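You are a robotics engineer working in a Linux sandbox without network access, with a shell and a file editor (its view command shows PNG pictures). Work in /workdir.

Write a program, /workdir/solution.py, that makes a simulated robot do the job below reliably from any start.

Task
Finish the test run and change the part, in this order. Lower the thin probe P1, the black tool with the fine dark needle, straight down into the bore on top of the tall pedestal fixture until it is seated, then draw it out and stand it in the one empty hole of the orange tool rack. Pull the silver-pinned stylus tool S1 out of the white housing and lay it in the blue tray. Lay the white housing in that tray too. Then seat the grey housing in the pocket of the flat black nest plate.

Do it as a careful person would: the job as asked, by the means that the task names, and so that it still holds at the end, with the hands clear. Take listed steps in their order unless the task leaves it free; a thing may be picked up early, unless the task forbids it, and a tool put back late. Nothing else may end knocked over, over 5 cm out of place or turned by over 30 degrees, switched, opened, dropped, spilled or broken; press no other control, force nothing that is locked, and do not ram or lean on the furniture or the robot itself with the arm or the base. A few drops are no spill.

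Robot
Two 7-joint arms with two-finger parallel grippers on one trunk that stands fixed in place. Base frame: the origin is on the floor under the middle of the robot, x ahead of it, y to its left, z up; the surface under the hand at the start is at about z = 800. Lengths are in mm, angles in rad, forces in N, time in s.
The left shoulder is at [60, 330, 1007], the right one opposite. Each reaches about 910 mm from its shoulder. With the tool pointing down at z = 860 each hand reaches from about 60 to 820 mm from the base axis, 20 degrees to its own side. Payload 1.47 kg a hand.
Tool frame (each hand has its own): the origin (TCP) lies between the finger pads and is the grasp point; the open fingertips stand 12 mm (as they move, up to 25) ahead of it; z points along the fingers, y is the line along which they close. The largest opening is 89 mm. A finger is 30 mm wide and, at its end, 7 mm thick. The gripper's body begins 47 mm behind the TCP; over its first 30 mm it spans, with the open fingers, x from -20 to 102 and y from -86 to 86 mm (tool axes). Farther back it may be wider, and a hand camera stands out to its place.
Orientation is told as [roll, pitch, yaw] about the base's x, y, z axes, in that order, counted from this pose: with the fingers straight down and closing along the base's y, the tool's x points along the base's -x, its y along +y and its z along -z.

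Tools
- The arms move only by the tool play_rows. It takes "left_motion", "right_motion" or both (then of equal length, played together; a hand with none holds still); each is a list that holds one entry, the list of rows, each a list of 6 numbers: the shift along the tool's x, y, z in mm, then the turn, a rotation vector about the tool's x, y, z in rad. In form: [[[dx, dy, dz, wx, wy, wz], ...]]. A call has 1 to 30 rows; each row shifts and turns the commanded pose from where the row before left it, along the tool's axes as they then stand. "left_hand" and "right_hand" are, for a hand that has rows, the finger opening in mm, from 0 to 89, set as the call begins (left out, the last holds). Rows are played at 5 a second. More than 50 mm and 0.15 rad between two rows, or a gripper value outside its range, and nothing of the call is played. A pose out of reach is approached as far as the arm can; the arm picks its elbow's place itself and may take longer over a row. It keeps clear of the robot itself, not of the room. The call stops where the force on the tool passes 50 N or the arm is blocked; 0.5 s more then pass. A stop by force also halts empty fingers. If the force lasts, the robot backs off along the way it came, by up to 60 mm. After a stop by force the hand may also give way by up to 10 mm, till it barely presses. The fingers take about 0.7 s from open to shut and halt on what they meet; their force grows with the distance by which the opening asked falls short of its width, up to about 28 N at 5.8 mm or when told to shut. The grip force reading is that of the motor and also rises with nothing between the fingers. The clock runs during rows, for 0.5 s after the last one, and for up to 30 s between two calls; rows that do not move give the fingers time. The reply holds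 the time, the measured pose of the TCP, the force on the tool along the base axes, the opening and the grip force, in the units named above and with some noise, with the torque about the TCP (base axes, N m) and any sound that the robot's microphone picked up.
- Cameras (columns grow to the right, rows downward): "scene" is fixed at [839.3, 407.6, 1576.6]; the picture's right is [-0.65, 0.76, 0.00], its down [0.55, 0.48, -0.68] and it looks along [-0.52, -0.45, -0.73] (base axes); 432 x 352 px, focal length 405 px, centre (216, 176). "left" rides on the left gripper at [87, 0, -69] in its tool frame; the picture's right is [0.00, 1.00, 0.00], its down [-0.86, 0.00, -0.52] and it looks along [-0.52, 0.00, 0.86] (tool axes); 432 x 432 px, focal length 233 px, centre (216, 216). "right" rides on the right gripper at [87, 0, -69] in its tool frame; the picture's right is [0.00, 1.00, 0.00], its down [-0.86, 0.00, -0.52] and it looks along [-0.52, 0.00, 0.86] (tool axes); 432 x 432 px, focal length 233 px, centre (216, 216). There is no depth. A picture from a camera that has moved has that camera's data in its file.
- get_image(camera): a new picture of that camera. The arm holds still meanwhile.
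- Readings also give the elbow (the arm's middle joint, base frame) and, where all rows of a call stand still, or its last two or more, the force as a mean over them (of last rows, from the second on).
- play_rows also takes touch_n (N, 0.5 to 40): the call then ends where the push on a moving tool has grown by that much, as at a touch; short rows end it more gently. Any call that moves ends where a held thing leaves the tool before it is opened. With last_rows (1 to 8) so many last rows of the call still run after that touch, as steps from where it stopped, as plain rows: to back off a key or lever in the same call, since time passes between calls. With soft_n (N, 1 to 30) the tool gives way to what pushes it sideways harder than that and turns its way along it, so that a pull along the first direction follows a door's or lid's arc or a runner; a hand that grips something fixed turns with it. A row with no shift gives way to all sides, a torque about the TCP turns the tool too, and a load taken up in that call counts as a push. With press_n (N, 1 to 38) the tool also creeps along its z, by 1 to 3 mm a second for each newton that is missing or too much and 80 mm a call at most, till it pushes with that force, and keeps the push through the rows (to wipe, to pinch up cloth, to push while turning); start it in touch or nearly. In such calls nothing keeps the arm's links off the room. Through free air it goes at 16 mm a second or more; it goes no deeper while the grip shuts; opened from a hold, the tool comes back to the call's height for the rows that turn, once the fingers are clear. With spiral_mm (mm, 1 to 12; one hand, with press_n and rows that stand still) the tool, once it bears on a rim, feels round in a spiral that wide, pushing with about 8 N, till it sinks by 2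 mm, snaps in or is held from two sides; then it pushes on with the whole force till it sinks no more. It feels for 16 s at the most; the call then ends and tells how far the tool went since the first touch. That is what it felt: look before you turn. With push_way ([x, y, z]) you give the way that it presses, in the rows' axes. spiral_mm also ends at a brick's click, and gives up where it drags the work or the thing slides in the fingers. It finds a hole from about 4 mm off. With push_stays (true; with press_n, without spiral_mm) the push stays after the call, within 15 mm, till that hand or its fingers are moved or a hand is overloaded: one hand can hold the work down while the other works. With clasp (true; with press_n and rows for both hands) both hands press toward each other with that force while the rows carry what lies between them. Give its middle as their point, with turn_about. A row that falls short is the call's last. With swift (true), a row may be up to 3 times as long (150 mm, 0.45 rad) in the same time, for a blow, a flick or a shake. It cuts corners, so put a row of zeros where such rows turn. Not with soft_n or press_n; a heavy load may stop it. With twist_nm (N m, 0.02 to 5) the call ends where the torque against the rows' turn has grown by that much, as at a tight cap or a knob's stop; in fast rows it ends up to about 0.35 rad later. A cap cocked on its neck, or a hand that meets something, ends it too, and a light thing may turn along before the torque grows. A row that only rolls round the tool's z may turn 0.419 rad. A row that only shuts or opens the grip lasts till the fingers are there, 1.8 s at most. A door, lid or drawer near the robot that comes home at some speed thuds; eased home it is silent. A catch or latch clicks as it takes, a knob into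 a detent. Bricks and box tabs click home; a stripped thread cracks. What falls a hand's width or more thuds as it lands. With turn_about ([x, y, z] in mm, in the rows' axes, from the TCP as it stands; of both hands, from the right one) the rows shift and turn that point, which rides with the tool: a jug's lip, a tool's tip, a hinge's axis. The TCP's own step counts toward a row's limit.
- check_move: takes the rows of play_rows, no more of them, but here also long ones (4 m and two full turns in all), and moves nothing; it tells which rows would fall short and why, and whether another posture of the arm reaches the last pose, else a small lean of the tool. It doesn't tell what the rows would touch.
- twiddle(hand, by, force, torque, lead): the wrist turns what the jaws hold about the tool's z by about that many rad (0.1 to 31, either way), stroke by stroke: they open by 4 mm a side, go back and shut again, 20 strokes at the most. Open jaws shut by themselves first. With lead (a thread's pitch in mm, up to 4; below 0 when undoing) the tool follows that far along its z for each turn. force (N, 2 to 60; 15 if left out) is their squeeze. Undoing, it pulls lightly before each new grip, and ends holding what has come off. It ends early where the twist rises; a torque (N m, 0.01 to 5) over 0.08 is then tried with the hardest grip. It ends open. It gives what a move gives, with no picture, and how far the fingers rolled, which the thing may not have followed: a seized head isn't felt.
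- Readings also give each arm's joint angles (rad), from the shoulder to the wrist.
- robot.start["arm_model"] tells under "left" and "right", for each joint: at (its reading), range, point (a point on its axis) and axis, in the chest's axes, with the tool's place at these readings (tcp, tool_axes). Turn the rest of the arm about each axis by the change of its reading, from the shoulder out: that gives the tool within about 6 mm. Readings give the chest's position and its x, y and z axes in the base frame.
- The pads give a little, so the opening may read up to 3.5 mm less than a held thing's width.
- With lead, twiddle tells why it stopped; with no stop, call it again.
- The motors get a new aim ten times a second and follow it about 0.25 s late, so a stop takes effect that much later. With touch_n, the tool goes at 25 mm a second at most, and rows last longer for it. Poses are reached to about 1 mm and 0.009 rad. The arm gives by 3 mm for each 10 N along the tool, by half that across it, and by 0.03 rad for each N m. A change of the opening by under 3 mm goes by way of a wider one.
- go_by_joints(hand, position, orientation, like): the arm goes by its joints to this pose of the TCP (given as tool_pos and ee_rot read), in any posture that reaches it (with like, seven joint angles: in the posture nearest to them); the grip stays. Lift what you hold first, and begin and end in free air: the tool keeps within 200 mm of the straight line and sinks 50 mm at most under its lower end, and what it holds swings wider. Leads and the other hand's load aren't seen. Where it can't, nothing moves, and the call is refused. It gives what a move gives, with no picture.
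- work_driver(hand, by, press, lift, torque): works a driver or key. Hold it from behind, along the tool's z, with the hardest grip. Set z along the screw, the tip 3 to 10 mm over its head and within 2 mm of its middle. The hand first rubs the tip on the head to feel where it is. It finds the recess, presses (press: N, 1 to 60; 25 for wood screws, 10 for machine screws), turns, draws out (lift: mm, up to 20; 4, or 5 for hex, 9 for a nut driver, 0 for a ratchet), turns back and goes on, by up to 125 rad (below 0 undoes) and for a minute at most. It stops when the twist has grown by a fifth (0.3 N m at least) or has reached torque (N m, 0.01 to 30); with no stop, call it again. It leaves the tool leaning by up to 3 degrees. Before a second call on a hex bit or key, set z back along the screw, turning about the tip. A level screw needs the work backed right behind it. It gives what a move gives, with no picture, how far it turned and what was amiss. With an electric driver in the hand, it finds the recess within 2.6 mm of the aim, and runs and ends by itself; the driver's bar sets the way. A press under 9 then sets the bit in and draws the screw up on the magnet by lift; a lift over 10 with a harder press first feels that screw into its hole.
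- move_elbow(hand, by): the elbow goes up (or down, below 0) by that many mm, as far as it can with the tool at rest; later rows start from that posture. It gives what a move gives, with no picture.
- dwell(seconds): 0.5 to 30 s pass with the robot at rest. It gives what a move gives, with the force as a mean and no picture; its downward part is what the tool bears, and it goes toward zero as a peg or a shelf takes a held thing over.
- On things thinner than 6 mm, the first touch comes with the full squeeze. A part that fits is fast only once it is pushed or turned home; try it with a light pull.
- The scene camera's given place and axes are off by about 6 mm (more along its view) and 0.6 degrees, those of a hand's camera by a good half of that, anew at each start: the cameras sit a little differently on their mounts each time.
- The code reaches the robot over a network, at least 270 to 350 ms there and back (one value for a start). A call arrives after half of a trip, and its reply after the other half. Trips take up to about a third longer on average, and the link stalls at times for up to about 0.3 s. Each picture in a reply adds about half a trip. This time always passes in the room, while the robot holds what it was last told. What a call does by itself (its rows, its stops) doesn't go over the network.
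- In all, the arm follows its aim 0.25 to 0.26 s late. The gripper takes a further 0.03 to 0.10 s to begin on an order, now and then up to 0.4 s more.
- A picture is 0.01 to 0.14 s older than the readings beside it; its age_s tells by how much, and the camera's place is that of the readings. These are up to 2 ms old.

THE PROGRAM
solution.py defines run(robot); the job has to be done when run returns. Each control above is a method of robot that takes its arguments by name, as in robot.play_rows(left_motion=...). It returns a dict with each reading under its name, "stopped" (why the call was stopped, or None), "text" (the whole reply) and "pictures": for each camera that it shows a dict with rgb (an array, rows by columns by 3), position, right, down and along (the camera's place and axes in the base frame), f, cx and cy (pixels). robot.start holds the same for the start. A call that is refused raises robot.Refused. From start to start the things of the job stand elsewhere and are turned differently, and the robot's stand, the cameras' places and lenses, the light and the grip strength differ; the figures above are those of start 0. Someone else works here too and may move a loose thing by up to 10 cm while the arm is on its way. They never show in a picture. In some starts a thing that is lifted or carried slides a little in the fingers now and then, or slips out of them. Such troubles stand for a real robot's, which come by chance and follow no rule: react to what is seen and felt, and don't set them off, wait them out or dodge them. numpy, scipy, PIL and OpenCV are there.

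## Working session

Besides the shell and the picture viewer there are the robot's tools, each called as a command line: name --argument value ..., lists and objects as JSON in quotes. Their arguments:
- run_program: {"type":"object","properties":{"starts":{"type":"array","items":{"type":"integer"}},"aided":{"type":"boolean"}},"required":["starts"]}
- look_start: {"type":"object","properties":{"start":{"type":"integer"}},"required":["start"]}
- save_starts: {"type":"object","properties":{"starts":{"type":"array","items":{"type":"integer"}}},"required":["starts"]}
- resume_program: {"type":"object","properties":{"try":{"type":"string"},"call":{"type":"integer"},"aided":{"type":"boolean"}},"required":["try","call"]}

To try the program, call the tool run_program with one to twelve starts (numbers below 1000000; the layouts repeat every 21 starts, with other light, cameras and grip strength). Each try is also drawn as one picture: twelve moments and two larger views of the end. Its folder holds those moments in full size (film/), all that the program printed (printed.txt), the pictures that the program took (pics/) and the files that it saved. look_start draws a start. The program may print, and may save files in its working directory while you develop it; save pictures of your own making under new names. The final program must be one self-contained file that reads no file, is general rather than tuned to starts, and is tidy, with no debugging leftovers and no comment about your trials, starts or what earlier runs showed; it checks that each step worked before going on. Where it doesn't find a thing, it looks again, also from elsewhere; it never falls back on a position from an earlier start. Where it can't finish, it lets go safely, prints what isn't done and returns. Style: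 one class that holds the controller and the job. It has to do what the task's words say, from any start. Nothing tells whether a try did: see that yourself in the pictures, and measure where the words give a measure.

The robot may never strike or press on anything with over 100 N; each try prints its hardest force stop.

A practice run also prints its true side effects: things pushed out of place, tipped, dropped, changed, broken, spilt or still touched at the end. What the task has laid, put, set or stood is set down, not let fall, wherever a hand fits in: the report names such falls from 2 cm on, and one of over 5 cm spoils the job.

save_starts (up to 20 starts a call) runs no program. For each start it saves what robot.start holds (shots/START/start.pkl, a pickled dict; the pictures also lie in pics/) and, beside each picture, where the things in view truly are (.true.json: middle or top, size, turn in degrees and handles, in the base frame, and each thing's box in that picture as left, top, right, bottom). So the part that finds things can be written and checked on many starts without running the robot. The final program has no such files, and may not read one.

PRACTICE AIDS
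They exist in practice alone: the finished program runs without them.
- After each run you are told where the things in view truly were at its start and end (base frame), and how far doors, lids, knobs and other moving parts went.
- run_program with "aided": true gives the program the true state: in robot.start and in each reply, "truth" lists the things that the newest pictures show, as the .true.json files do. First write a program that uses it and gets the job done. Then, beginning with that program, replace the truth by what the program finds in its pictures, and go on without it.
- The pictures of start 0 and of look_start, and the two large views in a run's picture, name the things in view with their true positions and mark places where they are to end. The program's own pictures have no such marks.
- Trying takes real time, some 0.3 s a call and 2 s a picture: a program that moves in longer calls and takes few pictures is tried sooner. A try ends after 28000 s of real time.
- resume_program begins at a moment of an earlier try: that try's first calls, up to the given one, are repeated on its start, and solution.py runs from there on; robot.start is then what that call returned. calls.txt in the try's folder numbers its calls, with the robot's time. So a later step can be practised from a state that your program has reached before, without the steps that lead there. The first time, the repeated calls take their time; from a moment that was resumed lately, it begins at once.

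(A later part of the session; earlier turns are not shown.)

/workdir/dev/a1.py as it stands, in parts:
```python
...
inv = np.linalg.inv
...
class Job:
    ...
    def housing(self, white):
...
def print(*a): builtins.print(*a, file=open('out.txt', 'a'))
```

```bash
cd /workdir; for d in runs/015*; do echo == $d; grep -v "force on the tool changed\|racked thin" $d/out.txt | awk '/_grip grip|^handover/{getline; next}1' | cut -c1-200; done
```

```text
== runs/015_start0
  text 106.4 ['heard: thud']
  in hand 106.4 thin probe tool [ 70.2  -8.9 161.1] w 38.8 [611.0, 53.0, 810.0] -179.0 90 tcp [580. -10. 971.]
FAIL lost
  moved 109.1 fail thin probe tool ([597.0, 17.0, 810.0], -164.0) [611.0, 53.0, 810.0] -179.0
[('thin probe tool', [611.0, 53.0, 810.0], 90), ('stylus tool', [689.0, -94.0, 843.0], 0), ('reader housing', [684.0, -78.0, 814.0], 0), ('reader housing', [299.0, 135.0, 807.0], 0), ('stylus tool', [
  in hand 200.3 reader housing [-20.5 -82.7 153. ] w 0.0 [299.0, 131.0, 807.0] -179.0 0 tcp [372.  87. 960.]
FAIL lost
[('thin probe tool', [611.0, 53.0, 810.0], 90), ('stylus tool', [401.0, -224.0, 814.0], 90), ('reader housing', [400.0, -146.0, 811.0], 0), ('reader housing', [299.0, 131.0, 807.0], 0), ('stylus tool'
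== runs/015_start10
  check right False [620.  59. 956.] 521 (row 9: the arm is stretched; short by 16.0 mm and 0.14 rad; another posture of the arm reaches the last pose)
  check right True [620.  59. 956.] 521 (row 7: joint 7 at its end (1 is at the shoulder); short by 5.0 mm and 0.192 rad; another posture of the arm reaches the last pose)
  check right False [602.   1. 880.] 571 (row 5: the arm is stretched; short by 14.0 mm and 0.105 rad; another posture of the arm reaches the last pose)
  check right True [602.   1. 880.] 571 (row 7: joint 6, 7 at its end (1 is at the shoulder); short by 3.0 mm and 0.192 rad; another posture of the arm reaches the last pose)
FAIL unreachable probe_hover
[('thin probe tool', [597.0, 17.0, 810.0], 90), ('stylus tool', [689.0, -94.0, 843.0], 0), ('reader housing', [684.0, -78.0, 814.0], 0), ('reader housing', [408.0, 48.0, 807.0], 0), ('stylus tool', [4
  check right True [681. -77. 894.] 560 (row 11: the arm is stretched; short by 4.0 mm and 0.209 rad; another posture of the arm reaches the last pose)
FAIL unreachable white_hover
[('thin probe tool', [597.0, 17.0, 810.0], 90), ('stylus tool', [402.0, -224.0, 814.0], 90), ('reader housing', [685.0, -77.0, 814.0], 0), ('reader housing', [408.0, 48.0, 807.0], 0), ('stylus tool', 
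  check right False [412.  48. 887.] 500 (row 24: joint 5, 6 at its end (1 is at the shoulder); short by 5.0 mm and 0.087 rad; another posture of the arm reaches the last pose)
  check right True [412.  48. 887.] 500 (row 6: joint 6, 7 at its end (1 is at the shoulder); short by 4.0 mm and 0.105 rad; another posture of the arm reaches the last pose)
FAIL unreachable grey_hover
[('thin probe tool', [597.0, 17.0, 810.0], 90), ('stylus tool', [402.0, -224.0, 814.0], 90), ('reader housing', [685.0, -77.0, 814.0], 0), ('reader housing', [408.0, 48.0, 807.0], 0), ('stylus tool', 
== runs/015_start13
  in hand 107.7 thin probe tool [-18.1   4.3  43.3] w 38.6 [610.0, 35.0, 832.0] -125.0 180 tcp [601.  51. 875.]
FAIL lost
  moved 110.5 fail thin probe tool ([596.0, 67.0, 810.0], -164.0) [610.0, 35.0, 832.0] -125.0
[('thin probe tool', [610.0, 35.0, 832.0], 180), ('stylus tool', [689.0, -44.0, 843.0], 0), ('reader housing', [684.0, -28.0, 814.0], 0), ('reader housing', [374.0, 101.0, 807.0], 0), ('stylus tool', 
  text 139.5 ['heard: thud, thud']
  in hand 139.5 stylus tool [-183.7  -19.6  182.9] w 36.9 [717.0, -222.0, 810.0] 40.0 90 tcp [ 529. -124.  961.]
FAIL lost
[('thin probe tool', [610.0, 35.0, 832.0], 180), ('stylus tool', [717.0, -222.0, 810.0], 90), ('reader housing', [684.0, -28.0, 814.0], 0), ('reader housing', [374.0, 101.0, 807.0], 0), ('stylus tool'
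  in hand 200.7 reader housing [-0.8  1.  26.4] w 61.8 [650.0, -29.0, 852.0] -90.0 3 tcp [645. -28. 878.]
== runs/015_start17
inserted pedestal fixture bore [-0.4 -0.9  0.5]
  text 161.7 ['heard: thud, thud']
  in hand 161.7 thin probe tool [-44.8 -44.7 160.4] w 0.0 [397.0, 331.0, 810.0] 116.0 90 tcp [412. 245. 959.]
FAIL lost
  moved 164.9 fail thin probe tool ([596.0, 16.0, 810.0], -164.0) [397.0, 331.0, 810.0] 116.0
[('thin probe tool', [397.0, 331.0, 810.0], 90), ('stylus tool', [689.0, -94.0, 843.0], 0), ('reader housing', [684.0, -78.0, 814.0], 0), ('stylus tool', [400.0, 146.0, 838.0], 0)]
  in hand 257.3 reader housing [-3.   1.1 32.8] w 60.8 [207.0, 109.0, 807.0] -127.0 0 tcp [205. 112. 840.]
  in hand 258.8 reader housing [-5.1 15.8 55.7] w 0.1 [200.0, 97.0, 807.0] -124.0 0 tcp [205. 113. 863.]
  stop 258.8 stopped in row 2 (right hand): the held thing left the tool; the commanded pose is now the
FAIL unreachable grey_over
  moved 261.4 fail reader housingTrue ([207.0, 108.0, 807.0], -129.0) [200.0, 97.0, 807.0] -124.0
[('thin probe tool', [397.0, 331.0, 810.0], 90), ('stylus tool', [398.0, -225.0, 814.0], 90), ('reader housing', [400.0, -146.0, 811.0], 0), ('reader housing', [200.0, 97.0, 807.0], 0), ('stylus tool'
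== runs/015_start19
  in hand 98.5 thin probe tool [ 90.7 -10.4  16.6] w 38.5 [617.0, 35.0, 810.0] -158.0 90 tcp [652. -49. 827.]
  in hand 100.2 thin probe tool [ 91.8 -10.6  65.4] w 38.5 [617.0, 35.0, 810.0] -158.0 90 tcp [652. -50. 875.]
FAIL lost
[('thin probe tool', [617.0, 35.0, 810.0], 90), ('stylus tool', [739.0, -144.0, 843.0], 0), ('reader housing', [734.0, -128.0, 814.0], 0), ('stylus tool', [450.0, 96.0, 838.0], 0)]
  in hand 135.6 stylus tool [15.5  1.  30.1] w 38.9 [455.0, -269.0, 829.0] -180.0 75 tcp [ 454. -296.  850.]
  check right False [ 182. -257.  916.] 104 (row 9: joint 2 at its end (1 is at the shoulder); short by 17.0 mm and 0.035 rad; no clear posture reaches the last pose from here; it does with the 
  check right True [ 182. -257.  916.] 104 (row 16: joint 2, 7 at its end (1 is at the shoulder); short by 9.0 mm and 0.192 rad; no clear posture reaches the last pose from here; it does with t
== runs/015_start20
  check left False [606.  49. 956.] 456 (row 9: joint 1 at its end (1 is at the shoulder); short by 15.0 mm and 0.122 rad; another posture of the arm reaches the last pose)
  check left True [606.  49. 956.] 456 (row 8: joint 6, 7 at its end (1 is at the shoulder); short by 7.0 mm and 0.244 rad; another posture of the arm reaches the last pose)
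  check right False [602. -49. 880.] 547 (row 2: the arm is stretched; short by 4.0 mm and 0.052 rad; another posture of the arm reaches the last pose)
  check right True [602. -49. 880.] 547 (row 3: the arm is stretched; short by 1.0 mm and 0.14 rad; another posture of the arm reaches the last pose)
FAIL unreachable probe_hover
[('thin probe tool', [597.0, -33.0, 810.0], 90), ('stylus tool', [689.0, -144.0, 843.0], 0), ('reader housing', [684.0, -128.0, 814.0], 0), ('reader housing', [428.0, -90.0, 807.0], 0), ('stylus tool'
  check right False [ 680. -128.  894.] 541 (row 4: the arm is stretched; short by 16.0 mm and 0.07 rad; another posture of the arm reaches the last pose)
  check right True [ 680. -128.  894.] 541 (row 15: the arm is stretched; short by 5.0 mm and 0.209 rad; another posture of the arm reaches the last pose)
FAIL unreachable white_hover
[('thin probe tool', [597.0, -33.0, 810.0], 90), ('stylus tool', [401.0, -269.0, 814.0], 90), ('reader housing', [684.0, -128.0, 814.0], 0), ('reader housing', [428.0, -90.0, 807.0], 0), ('stylus tool
  check right False [427. -86. 887.] 401 (row 11: joint 6, 7 at its end (1 is at the shoulder); short by 4.0 mm and 0.07 rad; another posture of the arm reaches the last pose)
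  check right False [ 645. -128.  879.] 506 (row 12: the arm is stretched; short by 9.0 mm and 0.052 rad; another posture of the arm reaches the last pose)
  check right True [ 645. -128.  879.] 506 (row 17: joint 6 at its end (1 is at the shoulder); short by 12.0 mm and 0.262 rad; another posture of the arm reaches the last pose)
FAIL unreachable grey_over
[('thin probe tool', [597.0, -33.0, 810.0], 90), ('stylus tool', [401.0, -269.0, 814.0], 90), ('reader housing', [684.0, -128.0, 814.0], 0), ('reader housing', [429.0, -90.0, 807.0], 0), ('stylus tool
  check right False [ 340. -430. 1080.] 389 (row 12: joint 5, 7 at its end (1 is at the shoulder); short by 13.0 mm and 0.052 rad; another posture of the arm reaches the last pose)
== runs/015_start3
  text 153.7 ['heard: click']
inserted pedestal fixture bore [  0.7  -0.1 -33.8]
inserted left tool rack hole [ -0.8  -0.7 -35.2]
  in hand 231.7 stylus tool [13.6 -1.3 30.7] w 39.0 [449.0, -216.0, 827.0] -180.0 75 tcp [ 450. -241.  849.]
== runs/015_start6
  moved 91.9 probe_hover thin probe tool ([597.0, 17.0, 810.0], -164.0) [696.0, 18.0, 810.0] -171.0
  check right False [699.   1. 880.] 655 (row 7: the arm is stretched; short by 20.0 mm and 0.0 rad; no clear posture reaches the last pose from here; it does with the tool turned by [0.209, 
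  check right True [699.   1. 880.] 655 (row 9: joint 7 at its end (1 is at the shoulder); short by 1.0 mm and 0.07 rad; no clear posture reaches the last pose from here; it does with the to
FAIL unreachable probe_hover
[('thin probe tool', [696.0, 18.0, 810.0], 90), ('stylus tool', [689.0, -94.0, 843.0], 0), ('reader housing', [684.0, -77.0, 814.0], 0), ('reader housing', [265.0, 218.0, 807.0], 0), ('stylus tool', [
FAIL not seen blue parts tray
[('thin probe tool', [696.0, 18.0, 810.0], 90), ('stylus tool', [689.0, -94.0, 843.0], 0), ('reader housing', [684.0, -78.0, 814.0], 0), ('reader housing', [265.0, 218.0, 807.0], 0), ('stylus tool', [
FAIL not seen blue parts tray
[('thin probe tool', [696.0, 18.0, 810.0], 90), ('stylus tool', [688.0, -92.0, 844.0], 4), ('reader housing', [684.0, -77.0, 814.0], 0), ('reader housing', [265.0, 218.0, 807.0], 0), ('stylus tool', [
  in hand 179.5 reader housing [-1.5 -1.5 17.1] w 62.0 [685.0, -75.0, 829.0] -90.0 1 tcp [683. -77. 846.]
  moved 182.4 grey_laid nest plate ([684.0, -77.0, 805.0], -90.0) [699.0, -77.0, 805.0] -84.0
== runs/015_start7
  check left False [476.  90. 985.] 377 (row 2: joint 5, 7 at its end (1 is at the shoulder); short by 11.0 mm and 0.087 rad; another posture of the arm reaches the last pose)
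  check left True [476.  90. 985.] 377 (row 15: joint 1, 7 at its end (1 is at the shoulder); short by 2.0 mm and 0.07 rad; another posture of the arm reaches the last pose)
  check left False [606.  49. 956.] 456 (row 2: joint 5, 7 at its end (1 is at the shoulder); short by 3.0 mm and 0.105 rad; another posture of the arm reaches the last pose)
  check left True [606.  49. 956.] 456 (row 2: joint 5, 7 at its end (1 is at the shoulder); short by 2.0 mm and 0.227 rad; another posture of the arm reaches the last pose)
  check right False [602. -49. 880.] 548 (row 2: the arm is stretched; short by 4.0 mm and 0.052 rad; another posture of the arm reaches the last pose)
  check right True [602. -49. 880.] 548 (row 3: the arm is stretched; short by 1.0 mm and 0.192 rad; another posture of the arm reaches the last pose)
FAIL unreachable probe_hover
[('thin probe tool', [597.0, -33.0, 810.0], 90), ('stylus tool', [689.0, -144.0, 843.0], 0), ('reader housing', [684.0, -128.0, 814.0], 0), ('reader housing', [219.0, 82.0, 807.0], 0), ('stylus tool',
  check right True [ 680. -127.  894.] 542 (row 14: the arm is stretched; short by 5.0 mm and 0.209 rad; another posture of the arm reaches the last pose)
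FAIL unreachable white_hover
[('thin probe tool', [597.0, -33.0, 810.0], 90), ('stylus tool', [403.0, -271.0, 814.0], 90), ('reader housing', [684.0, -127.0, 814.0], 0), ('reader housing', [219.0, 82.0, 807.0], 0), ('stylus tool'
  check right False [219.  86. 887.] 438 (row 11: joint 6, 7 at its end (1 is at the shoulder); short by 3.0 mm and 0.087 rad; another posture of the arm reaches the last pose)
  check right False [ 645. -127.  879.] 506 (row 14: the arm is stretched; short by 10.0 mm and 0.035 rad; another posture of the arm reaches the last pose)
  check right True [ 645. -127.  879.] 506 (row 19: joint 6 at its end (1 is at the shoulder); short by 26.0 mm and 0.262 rad; another posture of the arm reaches the last pose)
FAIL unreachable grey_over
[('thin probe tool', [597.0, -33.0, 810.0], 90), ('stylus tool', [403.0, -271.0, 814.0], 90), ('reader housing', [684.0, -127.0, 814.0], 0), ('reader housing', [220.0, 83.0, 807.0], 0), ('stylus tool'
  check right False [ 340. -430. 1080.] 389 (row 14: joint 5, 7 at its end (1 is at the shoulder); short by 10.0 mm and 0.035 rad; another posture of the arm reaches the last pose)
== runs/015_start8
  in hand 147.0 thin probe tool [ 4.8 -1.1 36.8] w 19.9 [645.0, 137.0, 920.0] -166.0 1 tcp [642. 137. 957.]
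  text 156.7 ['heard: click']
inserted pedestal fixture bore [ -0.6  -2.6 -34.2]
inserted left tool rack hole [ -0.5  -0.2 -36. ]
  moved 198.5 racked pedestal fixture ([647.0, 141.0, 841.0], -90.0) [644.0, 136.0, 841.0] -90.0
  in hand 236.4 stylus tool [16.7  1.1 35.6] w 39.0 [401.0, -163.0, 876.0] 180.0 71 tcp [ 400. -193.  901.]
  in hand 242.0 stylus tool [19.5  0.7 32.6] w 39.0 [401.0, -165.0, 812.0] 180.0 83 tcp [ 400. -197.  833.]
  in hand 304.2 reader housing [ 0.6  0.4 23.3] w 61.9 [687.0, -27.0, 822.0] 90.0 8 tcp [682. -27. 845.]
```

```bash
cd /workdir; mkdir -p src; cat > src/00_head.py <<'E'
"""Finish the test run with probe P1, clear the nest plate and seat the grey housing.

Poses are 4x4 matrices in the base frame; lengths are in mm and angles in degrees.
A tool's frame lies between its two side cones, with z along the pin and y along the cones.
Every other thing's frame lies in the middle of its underside, with x along it and z up.
"""
from itertools import product

import cv2
import numpy as np
from numpy.linalg import inv, norm
from scipy import ndimage
from scipy.optimize import least_squares, minimize
from scipy.spatial.transform import Rotation


def shift(x=0.0, y=0.0, z=0.0):
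    pose = np.eye(4)
    pose[:3, 3] = x, y, z
    return pose


def spin(rotation_vector):
    pose = np.eye(4)
    pose[:3, :3] = cv2.Rodrigues(np.array(rotation_vector, float))[0]
    return pose


def turn(axis, degrees):
    return spin(np.eye(3)["xyz".index(axis)] * np.radians(degrees))


def nudge(values):
    """The pose for three shifts followed by three small turns."""
    return shift(*values[:3]) @ spin(np.radians(values[3:6]))


def twist(pose):
    return Rotation.from_matrix(pose[:3, :3]).as_rotvec()


def apply(pose, points):
    return np.asarray(points, float) @ pose[:3, :3].T + pose[:3, 3]


def heading(vector):
    return np.degrees(np.arctan2(vector[1], vector[0]))


def apart(a, b):
    return norm(a[:3, 3] - b[:3, 3])


def box(*spans):
    """The corners of a box; a single number spans both ways from zero."""
    return np.array(list(product(*[(-s, s) if np.isscalar(s) else s for s in spans])), float)


def tool_head(half_width, half_shoulder):
    """The convex parts of a tool's black head: block, cones, shoulder and neck."""
    return [np.vstack([box(10, 11.5, (-9, 3)), box(7, 14.5, (-9, 3))]),
            np.vstack([box(2.5, 14.5, 2.5), box(0.3, half_width, 0.3)]),
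            box(9, half_shoulder, (3, 7.5)),
            box(6.2, 6.2, (7.5, 20))]


HANDS = ("right", "left")
TABLE = 800.0
MOUNT = shift(86.7, 0, -69.1) @ turn("y", -31.1) @ turn("z", 90)

PIN_TIP = {"probe": 55.0, "stylus": 60.0}
CONE_SPAN = {"probe": 41.2, "stylus": 39.2}
BORE_TOP, BORE_DEPTH = 82.0, 32.0
RACK_TOP, RACK_PITCH, RACK_DEPTH = 40.0, 54.0, 35.0
TRAY_FLOOR, POCKET_FLOOR, NEST_TOP, HOUSING_TOP = 3.5, 7.0, 9.0, 14.5
HOUSING_HOLE = np.array([16.0, 5.0, HOUSING_TOP - 0.5])

SHAPES = {
    "probe": tool_head(20.6, 14) + [box(1, 1, (20, 55))],
    "stylus": tool_head(19.6, 9) + [box(2, 2, (20, 60))],
    "pedestal": [box(30, 29, (0, 5)), box(14, 14, (5, 42)), box(8, 8, (42, BORE_TOP))],
    "rack": [box(84, 30, (0, 4)), box(78, 14, (4, RACK_TOP))],
    "rack tools": [box((-75, 21), 10, (RACK_TOP, 73))],
    "tray": [box(85, 35, (0, TRAY_FLOOR)), box((-85, -80), 35, (0, 14)), box((80, 85), 35, (0, 14)),
             box(85, (-35, -30), (0, 14)), box(85, (30, 35), (0, 14))],
    "nest": [box(36, 26, (0, NEST_TOP))],
    "white housing": [box(31, 20, (0, HOUSING_TOP))],
    "grey housing": [box(31, 20, (0, HOUSING_TOP))],
}
E
cat > dev/off.py <<'E'
import sys,glob,pickle,time
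from PIL import Image
exec(open('/workdir/src/00_head.py').read())
np.set_printoptions(suppress=True,precision=2,linewidth=200)
def campose(k):
    c=shift(*k['position']); c[:3,:3]=np.array([k['right'],k['down'],k['along']]).T; return c
def project(pose,P,f=232.9):
    v=apply(inv(pose),P); return v[...,:2]/v[...,2:]*f+215.5
def samp(im,uv): return cv2.remap(im,uv[...,0].astype(np.float32),uv[...,1].astype(np.float32),cv2.INTER_CUBIC)
def ring(k,P):
    g=np.arange(-20,20.01,.2);X,Y=np.meshgrid(g,g);C=campose(k)
    rgb=k['rgb'].astype(np.float32)+4; rgb/=np.median(rgb[:250].reshape(-1,3),0)
    red=rgb[...,0]-(rgb[...,1]+rgb[...,2])/2
    red=np.log(rgb[...,0]/np.sqrt(rgb[...,1]*rgb[...,2]))
    im=samp(red,project(C,np.dstack([X,Y,0*X])+P))
    r=np.hypot(X,Y)[62:-62,62:-62];ker=np.exp(-((r-5.2)/1.1)**2).astype(np.float32)
    s=cv2.matchTemplate(im,ker,cv2.TM_CCOEFF_NORMED);j,i=np.unravel_index(s.argmax(),s.shape)
    return project(C,P+[g[i+38],g[j+38],0]),s.max()
def calib(obs,P):
    res=lambda x: np.concatenate([(project(C@nudge(x[3:]),x[:3])-o)/.15 for C,o in obs]+[x[3:6]/3,x[6:]/.35])
    r=least_squares(res,np.r_[P,np.zeros(6)]);return r.x,np.abs(r.fun[:-6]).max()*.15,np.sqrt(np.diag(inv(r.jac.T@r.jac)))
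if __name__=='__main__':
  D=[]
  for f in sorted(glob.glob('/workdir/runs/01[25]_*/log.pkl')):
    L=pickle.load(open(f,'rb'));E={}
    for h in HANDS:
        obs=[];qs=[]
        for tag,c,d in L:
            if tag=='calib' and c==h:
                P=np.array([t['top'] for t in d['truth'] if t['name']=='pedestal fixture bore'][0])+[0,0,32]
                o,q=ring(d['pictures'][c],P);obs.append((campose(d['pictures'][c]),o));qs.append(q)
        x,m,sd=calib(obs,P);E[h]=nudge(x[3:])
        b=np.array([d[h+'_tool_pos']-(campose(d['pictures'][c])@inv(MOUNT))[:3,3] for _,c,d in L if c==h])
        print(f[14:25],h[0],len(obs),'ring',x[:3]-P,'mount',x[3:].round(1),'res %.2f q %.2f'%(m,min(qs)),'bias',b.mean(0).round(1),b.std(0).max().round(1))
    for tag,c,d in L:
        if c!='scene': D.append(dict(run=f[14:-8],tag=tag,hand=c,rgb=d['pictures'][c]['rgb'],pose=campose(d['pictures'][c])@E[c],tool=campose(d['pictures'][c])@inv(MOUNT),truth=d['truth'],state={k:v for k,v in d.items() if k not in('pictures','truth')}))
  print(sd,len(D));pickle.dump(D,open('/workdir/dev/data.pkl','wb'))
E
python3 dev/off.py
```

```text
012_start1/ r 6 ring [ 0.05 -0.25  0.37] mount [-3.   3.2  3.3 -0.3  0.1 -0.2] res 0.22 q 0.63 bias [-0.2  0.7 -1.2] 0.3
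012_start1/ l 6 ring [-0.46 -0.45 -1.62] mount [ 0.7  1.8 -1.7 -0.3 -0.4 -0.3] res 0.16 q 0.74 bias [0.3 0.6 0.8] 0.3
012_start19 r 6 ring [-1.06  1.27  1.23] mount [-0.2 -0.6  5.4 -0.3 -0.   0.1] res 0.13 q 0.66 bias [ 0.6 -0.7 -1.2] 0.2
012_start19 l 6 ring [-0.47  1.27 -0.95] mount [ 2.2  3.9 -3.2 -0.2 -0.2  0.3] res 0.09 q 0.77 bias [ 0.2 -0.7  0.8] 0.2
015_start0/ r 6 ring [-0.57  1.42  0.94] mount [ 2.3 -1.9 -3.5 -0.1  0.   0.2] res 0.23 q 0.86 bias [ 0.1 -0.9 -1.2] 0.2
015_start0/ l 6 ring [-0.41  1.29 -0.93] mount [ 2.5  2.3 -4.9  0.3  0.6  0.4] res 0.18 q 0.79 bias [-0.1 -0.7  0.7] 0.3
015_start10 r 5 ring [-0.89  1.17  0.78] mount [ 0.4 -0.   0.6  0.2 -0.  -0. ] res 0.18 q 0.88 bias [ 0.6 -0.8 -1.3] 0.3
015_start10 l 6 ring [-0.8   1.18 -0.45] mount [ 2.  -0.   1.7 -0.1  0.   0.1] res 0.11 q 0.82 bias [ 0.1 -0.8  0.8] 0.1
015_start13 r 6 ring [0.15 1.09 0.65] mount [-1.4 -2.8  0.4  0.1  0.   0.3] res 0.19 q 0.83 bias [-0.5 -0.6 -1.4] 0.2
015_start13 l 6 ring [ 0.09  0.67 -0.95] mount [-1.7 -0.8 -0.8 -0.   0.3 -0.3] res 0.19 q 0.87 bias [-0.5 -0.2  0.8] 0.2
015_start17 r 6 ring [0.6  1.16 0.18] mount [ 1.2  1.  -3.4 -0.  -0.1 -0.6] res 0.27 q 0.88 bias [-0.4 -0.6 -1.2] 0.2
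015_start17 l 6 ring [-0.15  0.6  -0.58] mount [ 1.2 -1.   1.3 -0.   0.4  0.3] res 0.14 q 0.84 bias [-0.3 -0.3  0.7] 0.2
015_start19 r 6 ring [-1.04  1.24  1.13] mount [ 0.2 -0.9  5.2 -0.4 -0.1  0.1] res 0.22 q 0.70 bias [ 0.7 -0.8 -1.3] 0.2
015_start19 l 6 ring [-0.25  1.18 -1.36] mount [ 2.1  3.9 -2.8 -0.1 -0.1  0.2] res 0.06 q 0.75 bias [ 0.2 -0.8  0.8] 0.3
015_start20 r 6 ring [-1.29 -0.47  0.89] mount [ 0.2  2.   8.6 -0.   0.2  0.1] res 0.26 q 0.71 bias [ 0.9  0.8 -1.4] 0.2
015_start20 l 5 ring [-1.65  0.09 -0.75] mount [-0.4 -1.6 -3.7  0.2 -0.2  0.2] res 0.09 q 0.69 bias [0.9 0.1 0.8] 0.2
015_start3/ r 6 ring [0.75 0.7  1.36] mount [-1.   2.8  1.6 -0.2  0.1 -0.3] res 0.40 q 0.79 bias [-0.9 -0.5 -1.4] 0.2
015_start3/ l 6 ring [ 0.61  0.13 -1.34] mount [-3.  -2.5  6.   0.2 -0.1  0.3] res 0.08 q 0.77 bias [-0.7 -0.1  0.9] 0.2
015_start6/ r 6 ring [-0.1  -0.66  0.73] mount [-2.7  2.5 -3.2  0.1  0.3 -0.1] res 0.21 q 0.88 bias [-0.2  1.1 -1.4] 0.3
015_start6/ l 6 ring [-0.73 -0.43 -0.92] mount [-1.  -2.2 -4.2  0.2 -0.1 -0. ] res 0.11 q 0.86 bias [0.3 0.7 0.7] 0.3
015_start7/ r 6 ring [-1.27 -0.16  0.93] mount [-2.6  2.7  1.2 -0.1 -0.6  0.1] res 0.33 q 0.83 bias [ 0.7  0.4 -1. ] 0.2
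015_start7/ l 4 ring [-1.48  0.63  0.01] mount [-2.2  2.   1.7 -0.2 -0.  -0.1] res 0.03 q 0.84 bias [ 0.5 -0.1  0.5] 0.2
015_start8/ r 6 ring [-0.98  0.7   0.9 ] mount [-2.2  1.   0.8 -0.2 -0.2 -0. ] res 0.10 q 0.80 bias [ 0.6 -0.2 -1. ] 0.2
015_start8/ l 6 ring [-0.54  0.91 -0.82] mount [-1.6 -0.   0.1 -0.2 -0.1 -0.1] res 0.12 q 0.80 bias [ 0.2 -0.5  0.4] 0.2
[0.19 0.09 0.28 0.25 0.76 0.62 0.24 0.07 0.05] 429
```

```bash
cd /workdir; ls; ls src dev; cat src/00_head.py
```

```text
dev
pics
runs
shots
solution.py
src
start0
dev:
a1.py
base.py
calib.py
data.pkl
kin.py
m_left0.png
m_left1.png
m_right0.png
m_right1.png
m_scene0.png
m_scene1.png
mont.py
off.py
sum.py
truth.py
v.png
v2.png

src:
00_head.py
"""Finish the test run with probe P1, clear the nest plate and seat the grey housing.

Poses are 4x4 matrices in the base frame; lengths are in mm and angles in degrees.
A tool's frame lies between its two side cones, with z along the pin and y along the cones.
Every other thing's frame lies in the middle of its underside, with x along it and z up.
"""
from itertools import product

import cv2
import numpy as np
from numpy.linalg import inv, norm
from scipy import ndimage
from scipy.optimize import least_squares, minimize
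from scipy.spatial.transform import Rotation


def shift(x=0.0, y=0.0, z=0.0):
    pose = np.eye(4)
    pose[:3, 3] = x, y, z
    return pose


def spin(rotation_vector):
    pose = np.eye(4)
    pose[:3, :3] = cv2.Rodrigues(np.array(rotation_vector, float))[0]
    return pose


def turn(axis, degrees):
    return spin(np.eye(3)["xyz".index(axis)] * np.radians(degrees))


def nudge(values):
    """The pose for three shifts followed by three small turns."""
    return shift(*values[:3]) @ spin(np.radians(values[3:6]))


def twist(pose):
    return Rotation.from_matrix(pose[:3, :3]).as_rotvec()


def apply(pose, points):
    return np.asarray(points, float) @ pose[:3, :3].T + pose[:3, 3]


def heading(vector):
    return np.degrees(np.arctan2(vector[1], vector[0]))


def apart(a, b):
    return norm(a[:3, 3] - b[:3, 3])


def box(*spans):
    """The corners of a box; a single number spans both ways from zero."""
    return np.array(list(product(*[(-s, s) if np.isscalar(s) else s for s in spans])), float)


def tool_head(half_width, half_shoulder):
    """The convex parts of a tool's black head: block, cones, shoulder and neck."""
    return [np.vstack([box(10, 11.5, (-9, 3)), box(7, 14.5, (-9, 3))]),
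            np.vstack([box(2.5, 14.5, 2.5), box(0.3, half_width, 0.3)]),
            box(9, half_shoulder, (3, 7.5)),
            box(6.2, 6.2, (7.5, 20))]


HANDS = ("right", "left")
TABLE = 800.0
MOUNT = shift(86.7, 0, -69.1) @ turn("y", -31.1) @ turn("z", 90)

PIN_TIP = {"probe": 55.0, "stylus": 60.0}
CONE_SPAN = {"probe": 41.2, "stylus": 39.2}
BORE_TOP, BORE_DEPTH = 82.0, 32.0
RACK_TOP, RACK_PITCH, RACK_DEPTH = 40.0, 54.0, 35.0
TRAY_FLOOR, POCKET_FLOOR, NEST_TOP, HOUSING_TOP = 3.5, 7.0, 9.0, 14.5
HOUSING_HOLE = np.array([16.0, 5.0, HOUSING_TOP - 0.5])

SHAPES = {
    "probe": tool_head(20.6, 14) + [box(1, 1, (20, 55))],
    "stylus": tool_head(19.6, 9) + [box(2, 2, (20, 60))],
    "pedestal": [box(30, 29, (0, 5)), box(14, 14, (5, 42)), box(8, 8, (42, BORE_TOP))],
    "rack": [box(84, 30, (0, 4)), box(78, 14, (4, RACK_TOP))],
    "rack tools": [box((-75, 21), 10, (RACK_TOP, 73))],
    "tray": [box(85, 35, (0, TRAY_FLOOR)), box((-85, -80), 35, (0, 14)), box((80, 85), 35, (0, 14)),
             box(85, (-35, -30), (0, 14)), box(85, (30, 35), (0, 14))],
    "nest": [box(36, 26, (0, NEST_TOP))],
    "white housing": [box(31, 20, (0, HOUSING_TOP))],
    "grey housing": [box(31, 20, (0, HOUSING_TOP))],
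}
```

```bash
cd /workdir; cat dev/a1.py
```

```text
import numpy as np, pickle
from scipy.spatial.transform import Rotation

TABLE = 800.0
UP = np.array([0.0, 0.0, 1.0])
def shift(x=0.0, y=0.0, z=0.0):
    pose = np.eye(4); pose[:3, 3] = x, y, z
    return pose
def turn(axis, degrees):
    pose = np.eye(4); pose[:3, :3] = Rotation.from_euler(axis, degrees, degrees=True).as_matrix()
    return pose
def apply(pose, points): return np.asarray(points, float) @ pose[:3, :3].T + pose[:3, 3]
inv = np.linalg.inv
MOUNT = shift(86.7, 0, -69.1) @ turn('y', -31.1) @ turn('z', 90)
def heading(v): return np.degrees(np.arctan2(v[1], v[0]))

class Job:
    def __init__(self, robot):
        self.robot = robot; self.state = dict(robot.start); self.log = []
        self.bias = {h: np.zeros(3) for h in ('left', 'right')}
        self.shoulder = {h: np.add(robot.start['arm_model'][h]['point'][0], robot.start['chest position']) for h in self.bias}
        self.track = None; self.rel = None; self.seen = {}
    def tool(self, hand):
        pose = shift(*(self.state[hand + '_tool_pos'] - self.bias[hand]))
        return pose @ turn('xyz', np.degrees(self.state[hand + '_ee_rot'])) @ turn('y', 180)
    def reach(self, hand, pose):
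        v = apply(pose, (0, 0, -247)) - self.shoulder[hand]; along = v @ pose[:3, 2]
        return np.hypot(np.sqrt(v @ v - along ** 2) - 76, along)
    @staticmethod
    def between(a, b, long_way=False, step=45.0):
        def split(pose):
            axis = np.cross(-UP, pose[:3, 2]); s = np.linalg.norm(axis)
            swing = axis * np.arctan2(s, -pose[2, 2]) / max(s, 1e-9)
            return swing, np.radians(heading(Rotation.from_rotvec(-swing).apply(-pose[:3, 0])))
        (s0, t0), (s1, t1) = split(a), split(b)
        dt = (t1 - t0 + np.pi) % (2 * np.pi) - np.pi
        if long_way: dt -= np.copysign(2 * np.pi, dt)
        d = b[:3, 3] - a[:3, 3]
        n = int(max(np.linalg.norm(d) / step, (abs(dt) + np.linalg.norm(s1 - s0)) / 0.145)) + 1
        out = []
        for f in np.linspace(0, 1, n + 1)[1:]:
            pose = shift(*(a[:3, 3] + f * d)); pose[:3, :3] = Rotation.from_rotvec(s0 + f * (s1 - s0)).as_matrix()
            out.append(pose @ turn('z', np.degrees(t0 + f * dt)) @ turn('y', 180))
        return out
    def rows(self, hand, poses):
        steps = [inv(a) @ b for a, b in zip([self.tool(hand)] + poses, poses)]
        return [np.r_[s[:3, 3], Rotation.from_matrix(s[:3, :3]).as_rotvec()].tolist() for s in steps]
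    def play(self, hand, rows, opening=None, **options):
        if opening is not None: options[hand + '_hand'] = opening
        for i in range(0, len(rows), 30):
            self.state.update(self.robot.play_rows(**{hand + '_motion': [rows[i:i + 30]]}, **options))
            self.watch()
            if self.state['stopped']:
                print('  stop', self.state['time'], self.state['stopped'][:90]); return False
        return True
    def watch(self):
        s = self.state
        extra = [l for l in s['text'].split('\n') if not l.startswith(('left', 'right', 'time', 'chest', 'stopped'))]
        if extra: print('  text', s['time'], extra)
        if self.track:
            hand, name = self.track; T = self.tool(hand)
            c = [t for t in s['truth'] if t['name'] == name]
            if c:
                t = min(c, key=lambda t: np.linalg.norm(t['centre'] - T[:3, 3]))
                rel = apply(inv(T), t['centre'])
                if self.rel is None or np.linalg.norm(rel - self.rel) > 2.8:
                    print('  in hand', s['time'], name, rel.round(1), 'w', s[hand + '_width'], t['centre'], t['yaw'], t['tilt'], 'tcp', T[:3, 3].round())
                    if self.rel is not None and np.linalg.norm(rel - self.rel) > 30: self.track = None; raise RuntimeError('lost')
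                    self.rel = rel
    def line(self, hand, goal, step=40.0, still=0, **options):
        return self.play(hand, self.rows(hand, self.between(self.tool(hand), goal, step=step)) + [[0.0] * 6] * still, **options)
    def raised(self, hand, pose, level):
        pose = shift(z=max(0, level - pose[2, 3])) @ pose
        while self.reach(hand, pose) > 635:
            d = (self.shoulder[hand] - pose[:3, 3])[:2]; pose = shift(*(5 * d / np.linalg.norm(d))) @ pose
        return pose
    def travel(self, hand, goal, opening=None, level=960):
        start = self.tool(hand); a, b = self.raised(hand, start, level), self.raised(hand, goal, level)
        for long_way in (False, True):
            poses = self.between(start, a) + self.between(a, b, long_way) + self.between(b, goal)
            k = len(poses) // 30 + 1
            text = self.robot.check_move(**{hand + '_motion': [self.rows(hand, poses[::-k][::-1])]})['text']
            if text.startswith('every'):
                return self.play(hand, self.rows(hand, poses) + [[0.0] * 6] * 2, opening)
            if long_way or 'joint 7' not in text: print('  check', hand, long_way, goal[:3, 3].round(), round(self.reach(hand, goal)), text[text.find('('):][:150])
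        return False
    def grip(self, hand, opening):
        self.play(hand, [[0.0] * 6], opening); return self.state[hand + '_width']
    def look(self, hand, tag):
        r = self.robot.get_image(camera=hand); k = r['pictures'][hand]; self.state['truth'] = r['truth']
        if hand != 'scene':
            cam = shift(*k['position']); cam[:3, :3] = np.array([k['right'], k['down'], k['along']]).T
            self.bias[hand] = self.state[hand + '_tool_pos'] - (cam @ inv(MOUNT))[:3, 3]
        self.log.append((tag, hand, {**self.state, **r}))
        for t in r['truth']:
            if 'centre' in t and 'yaw' in t and t['name'] not in ('stylus tool', 'memory card') and not self.track:
                key = t['name'] + (str(t['foot_top_z'][0] < 802) if 'hous' in t['name'] else '')
                if key in self.seen and np.linalg.norm(np.subtract(t['centre'], self.seen[key][0])) > 5 and 'False' not in key and t['centre'][2]<845:
                    print('  moved', self.state['time'], tag, key, self.seen[key], t['centre'], t['yaw'])
                self.seen[key] = (t['centre'], t['yaw'])
    def aim(self, hand, target, distance, lean, swing, roll, up=0.0, side=0.0):
        azimuth = heading(target - self.shoulder[hand])
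        camera = (shift(*target) @ turn('z', azimuth + swing) @ turn('y', 180 - lean) @ turn('z', swing + roll - 90)
                  @ shift(z=-distance) @ turn('x', -up) @ turn('y', side))
        return camera @ inv(MOUNT)
    def park(self, hand):
        s = 1 if hand == 'left' else -1
        self.travel(hand, shift(340, s * 430, 1080) @ turn('z', 180) @ turn('y', 180))
    def true(self, name, pick=lambda t: True):
        for cam in (None, 'scene'):
            if cam: self.look(cam, 'scene')
            c = [t for t in self.state['truth'] if t['name'] == name and pick(t)]
            if c: return np.array(c[0].get('centre', c[0].get('top'))), c[0]['yaw']
        raise RuntimeError('not seen ' + name)
    def hover(self, hand, f, back, opening, tag):
        for i in range(3):
            T = f()
            if not self.travel(hand, back(T), opening): raise RuntimeError('unreachable ' + tag)
            self.look(hand, tag)
            if np.linalg.norm((f() - T)[:3, 3]) < 4: return f()
    def take(self, hand, T, name, tag):
        self.line(hand, T @ shift(z=-22), 15, touch_n=6); self.line(hand, T, 4, touch_n=4); self.line(hand, T)
        print(tag, 'grip', self.grip(hand, {'p': 38.6, 's': 36.7}.get(tag[0], 0)), self.state[hand + '_finger_force'], self.state['time']); self.look(hand, tag); self.track = (hand, name); self.rel = None; self.watch()
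    def probe(self):
        def f():
            c, yaw = self.true('thin probe tool')
            return shift(*c) @ turn('z', yaw - 90) @ turn('y', 90) @ turn('z', 180) @ shift(z=-23) @ inv(G)
        G = shift(-6, 0, 15.5) @ turn('y', 90)
        T = self.hover('right', f, lambda T: shift(z=55) @ T, 58, 'probe_hover')
        self.take('right', T, 'thin probe tool', 'probe_grip')
        self.line('right', shift(z=50) @ T)
        H = shift(530, -30, 975) @ turn('z', -50) @ turn('y', 90) @ turn('z', 180)
        self.travel('right', H @ inv(G)); self.look('right', 'probe_held')
        c, _ = self.true('thin probe tool'); H[:3, 3] = c - 23 * H[:3, 2]
        F = shift(z=16) @ turn('y', 12) @ turn('z', 90)
        T = H @ inv(F)
        self.travel('left', T @ shift(z=-90), 34); self.line('left', T @ shift(z=-30)); self.line('left', T, 5, touch_n=4); self.line('left', T)
        print('handover', self.grip('left', 0)); self.track = ('left', 'thin probe tool'); self.rel = None
        self.grip('right', 60); self.line('right', shift(z=60) @ self.tool('right'), still=2); self.look('right', 'after_handover')
        F[:3, 3] = apply(inv(self.tool('left')), self.true('thin probe tool')[0]) - 23 * F[:3, 2]
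        self.park('right')
        for name, top, yaw, azim, roll in (('pedestal fixture bore', 32, 15, 95, 90), ('left tool rack hole', 36, 135, 45, -90)):
            f = lambda: shift(*(self.true(name)[0] + UP * (top + 55))) @ turn('z', yaw + 90) @ turn('y', 180) @ turn('z', 180) @ inv(F)
            T = self.hover('left', f, lambda T: shift(z=22) @ T, None, 'hover_' + name[:4])
            p = self.true(name)[0] + UP * (top + 20); sw = azim - heading(p - self.shoulder['right'])
            if self.travel('right', self.aim('right', p, 185, 48, sw, roll - sw, 15), 0): self.look('right', 'side_' + name[:4])
            for z in (8, 3, 2): self.line('left', shift(z=z) @ T, 5)
            self.line('left', shift(z=-6) @ T, 1, touch_n=4) and self.line('left', shift(z=-28) @ T, 3, touch_n=5) and self.line('left', shift(z=-40) @ T, 1, touch_n=4)
            print('inserted', name, (self.tool('left') - T)[:3, 3].round(1)); self.look('right', 'in_' + name[:4])
            if top == 32: self.line('left', shift(z=22) @ T, 5)
            else:
                self.track = None; self.grip('left', 30); self.line('left', shift(z=40) @ T, 15, still=2); self.look('left', 'racked')
            self.park('right')
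    def stylus(self):
        def f():
            c, yaw = self.true('stylus tool', lambda t: t['centre'][2] > 841)
            return shift(*c) @ turn('z', yaw + 90) @ turn('y', 180) @ shift(z=-26) @ inv(G)
        G = shift(-3, 0, 14) @ turn('y', 50)
        self.travel('right', self.aim('right', self.true('nest plate pocket')[0], 200, 10, 0, 0, 15)); self.look('right', 'stylus_top')
        T = self.hover('right', f, lambda T: T @ shift(z=-45), 58, 'stylus_hover')
        self.take('right', T, 'stylus tool', 'stylus_grip')
        self.line('right', shift(z=20) @ T, 3)
        def f():
            c, yaw = self.true('blue parts tray')
            return shift(*c) @ turn('z', yaw + 180) @ shift(-62, 0, 12) @ turn('y', 105) @ turn('z', 180) @ inv(G)
        T = self.hover('right', f, lambda T: shift(z=70) @ T, None, 'stylus_tray')
        self.line('right', shift(z=20) @ T, 20); self.line('right', T, 1.5, touch_n=4); self.track = None
        self.grip('right', 46); self.line('right', shift(z=100) @ T, still=2); self.look('right', 'stylus_laid')
    def housing(self, white):
        G = turn('y', -12) @ shift(4, 0, 27) @ turn('x', 180) @ turn('z', 90)
        def f():
            c, yaw = self.true('reader housing', lambda t: (t['foot_top_z'][0] > 805) if white else t['foot_top_z'][0] < 802)
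            o = [shift(*(c - 7 * UP)) @ turn('z', yaw + k) @ inv(G) for k in (0, 180)]
            return min(o, key=lambda T: abs(self.reach('right', T) - 450))
        tag = 'white' if white else 'grey'
        self.travel('right', self.aim('right', (f() @ G)[:3, 3], 220, 10, 0, 0, 15)); self.look('right', tag + '_top')
        T = self.hover('right', f, lambda T: shift(z=60) @ T, 80, tag + '_hover')
        self.take('right', T, 'reader housing', tag + '_grip')
        self.line('right', shift(z=12) @ T, 4)
        def f():
            c, yaw = self.true('blue parts tray' if white else 'nest plate pocket')
            o = [shift(*c) @ turn('z', yaw) @ shift(-35 * white) @ turn('z', k) @ inv(G) for k in (0, 180)]
            return min(o, key=lambda T: self.reach('right', T))
        T = self.hover('right', f, lambda T: shift(-35, 0, 45) @ T, None, tag + '_over')
        self.line('right', shift(z=10) @ T, 20); self.line('right', shift(z=6) @ T, still=1); self.look('right', tag + '_low')
        self.line('right', shift(z=-4) @ T, 1, touch_n=4); self.track = None
        self.grip('right', 69); self.line('right', shift(z=70) @ T, still=2); self.look('right', tag + '_laid')
    def run(self):
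        for hand, s in (('left', 1), ('right', -1)):
            self.travel(hand, shift(470, s * 170, 1130) @ turn('y', 195)); self.look(hand, 'near')
        for hand, s in (('left', 1), ('right', -1)):
            self.travel(hand, shift(520, s * 170, 1110) @ turn('z', 180) @ turn('y', 211)); self.look(hand, 'far')
        self.park('right')
        for hand in ('left', 'right'):
            for v in ((190, 15, 0, 0, 10, 0), (180, 40, 30, 100, 0, 0), (250, 35, 0, 50, 28, 25), (180, 35, 0, 0, 5, 0), (250, 35, 0, -50, 28, -25), (180, 40, -30, -100, 0, 0)):
                ring = self.true('pedestal fixture bore')[0] + 32 * UP
                if self.travel(hand, self.aim(hand, ring, *v)): self.look(hand, 'calib')
            if hand == 'left': self.park(hand)
        for step in (self.probe, self.stylus, lambda: self.housing(True), lambda: self.housing(False)):
            try: step()
            except RuntimeError as e:
                print('FAIL', e); self.track = None
                for h in ('left', 'right'): self.grip(h, 80)
                self.look('scene', 'fail'); print([(t['name'], t['centre'], t['tilt']) for t in self.state['truth'] if t['name'][:4] in ('thin', 'styl', 'read')])
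                self.look('scene', 'fail'); self.look('right', 'fail')
            if self.tool('left')[1, 3] < 400: self.park('left')
        self.park('right')

def run(robot):
    job = Job(robot)
    try: job.run()
    finally: pickle.dump(job.log, open('log.pkl', 'wb'))
import builtins
def print(*a): builtins.print(*a, file=open('out.txt', 'a'))
```

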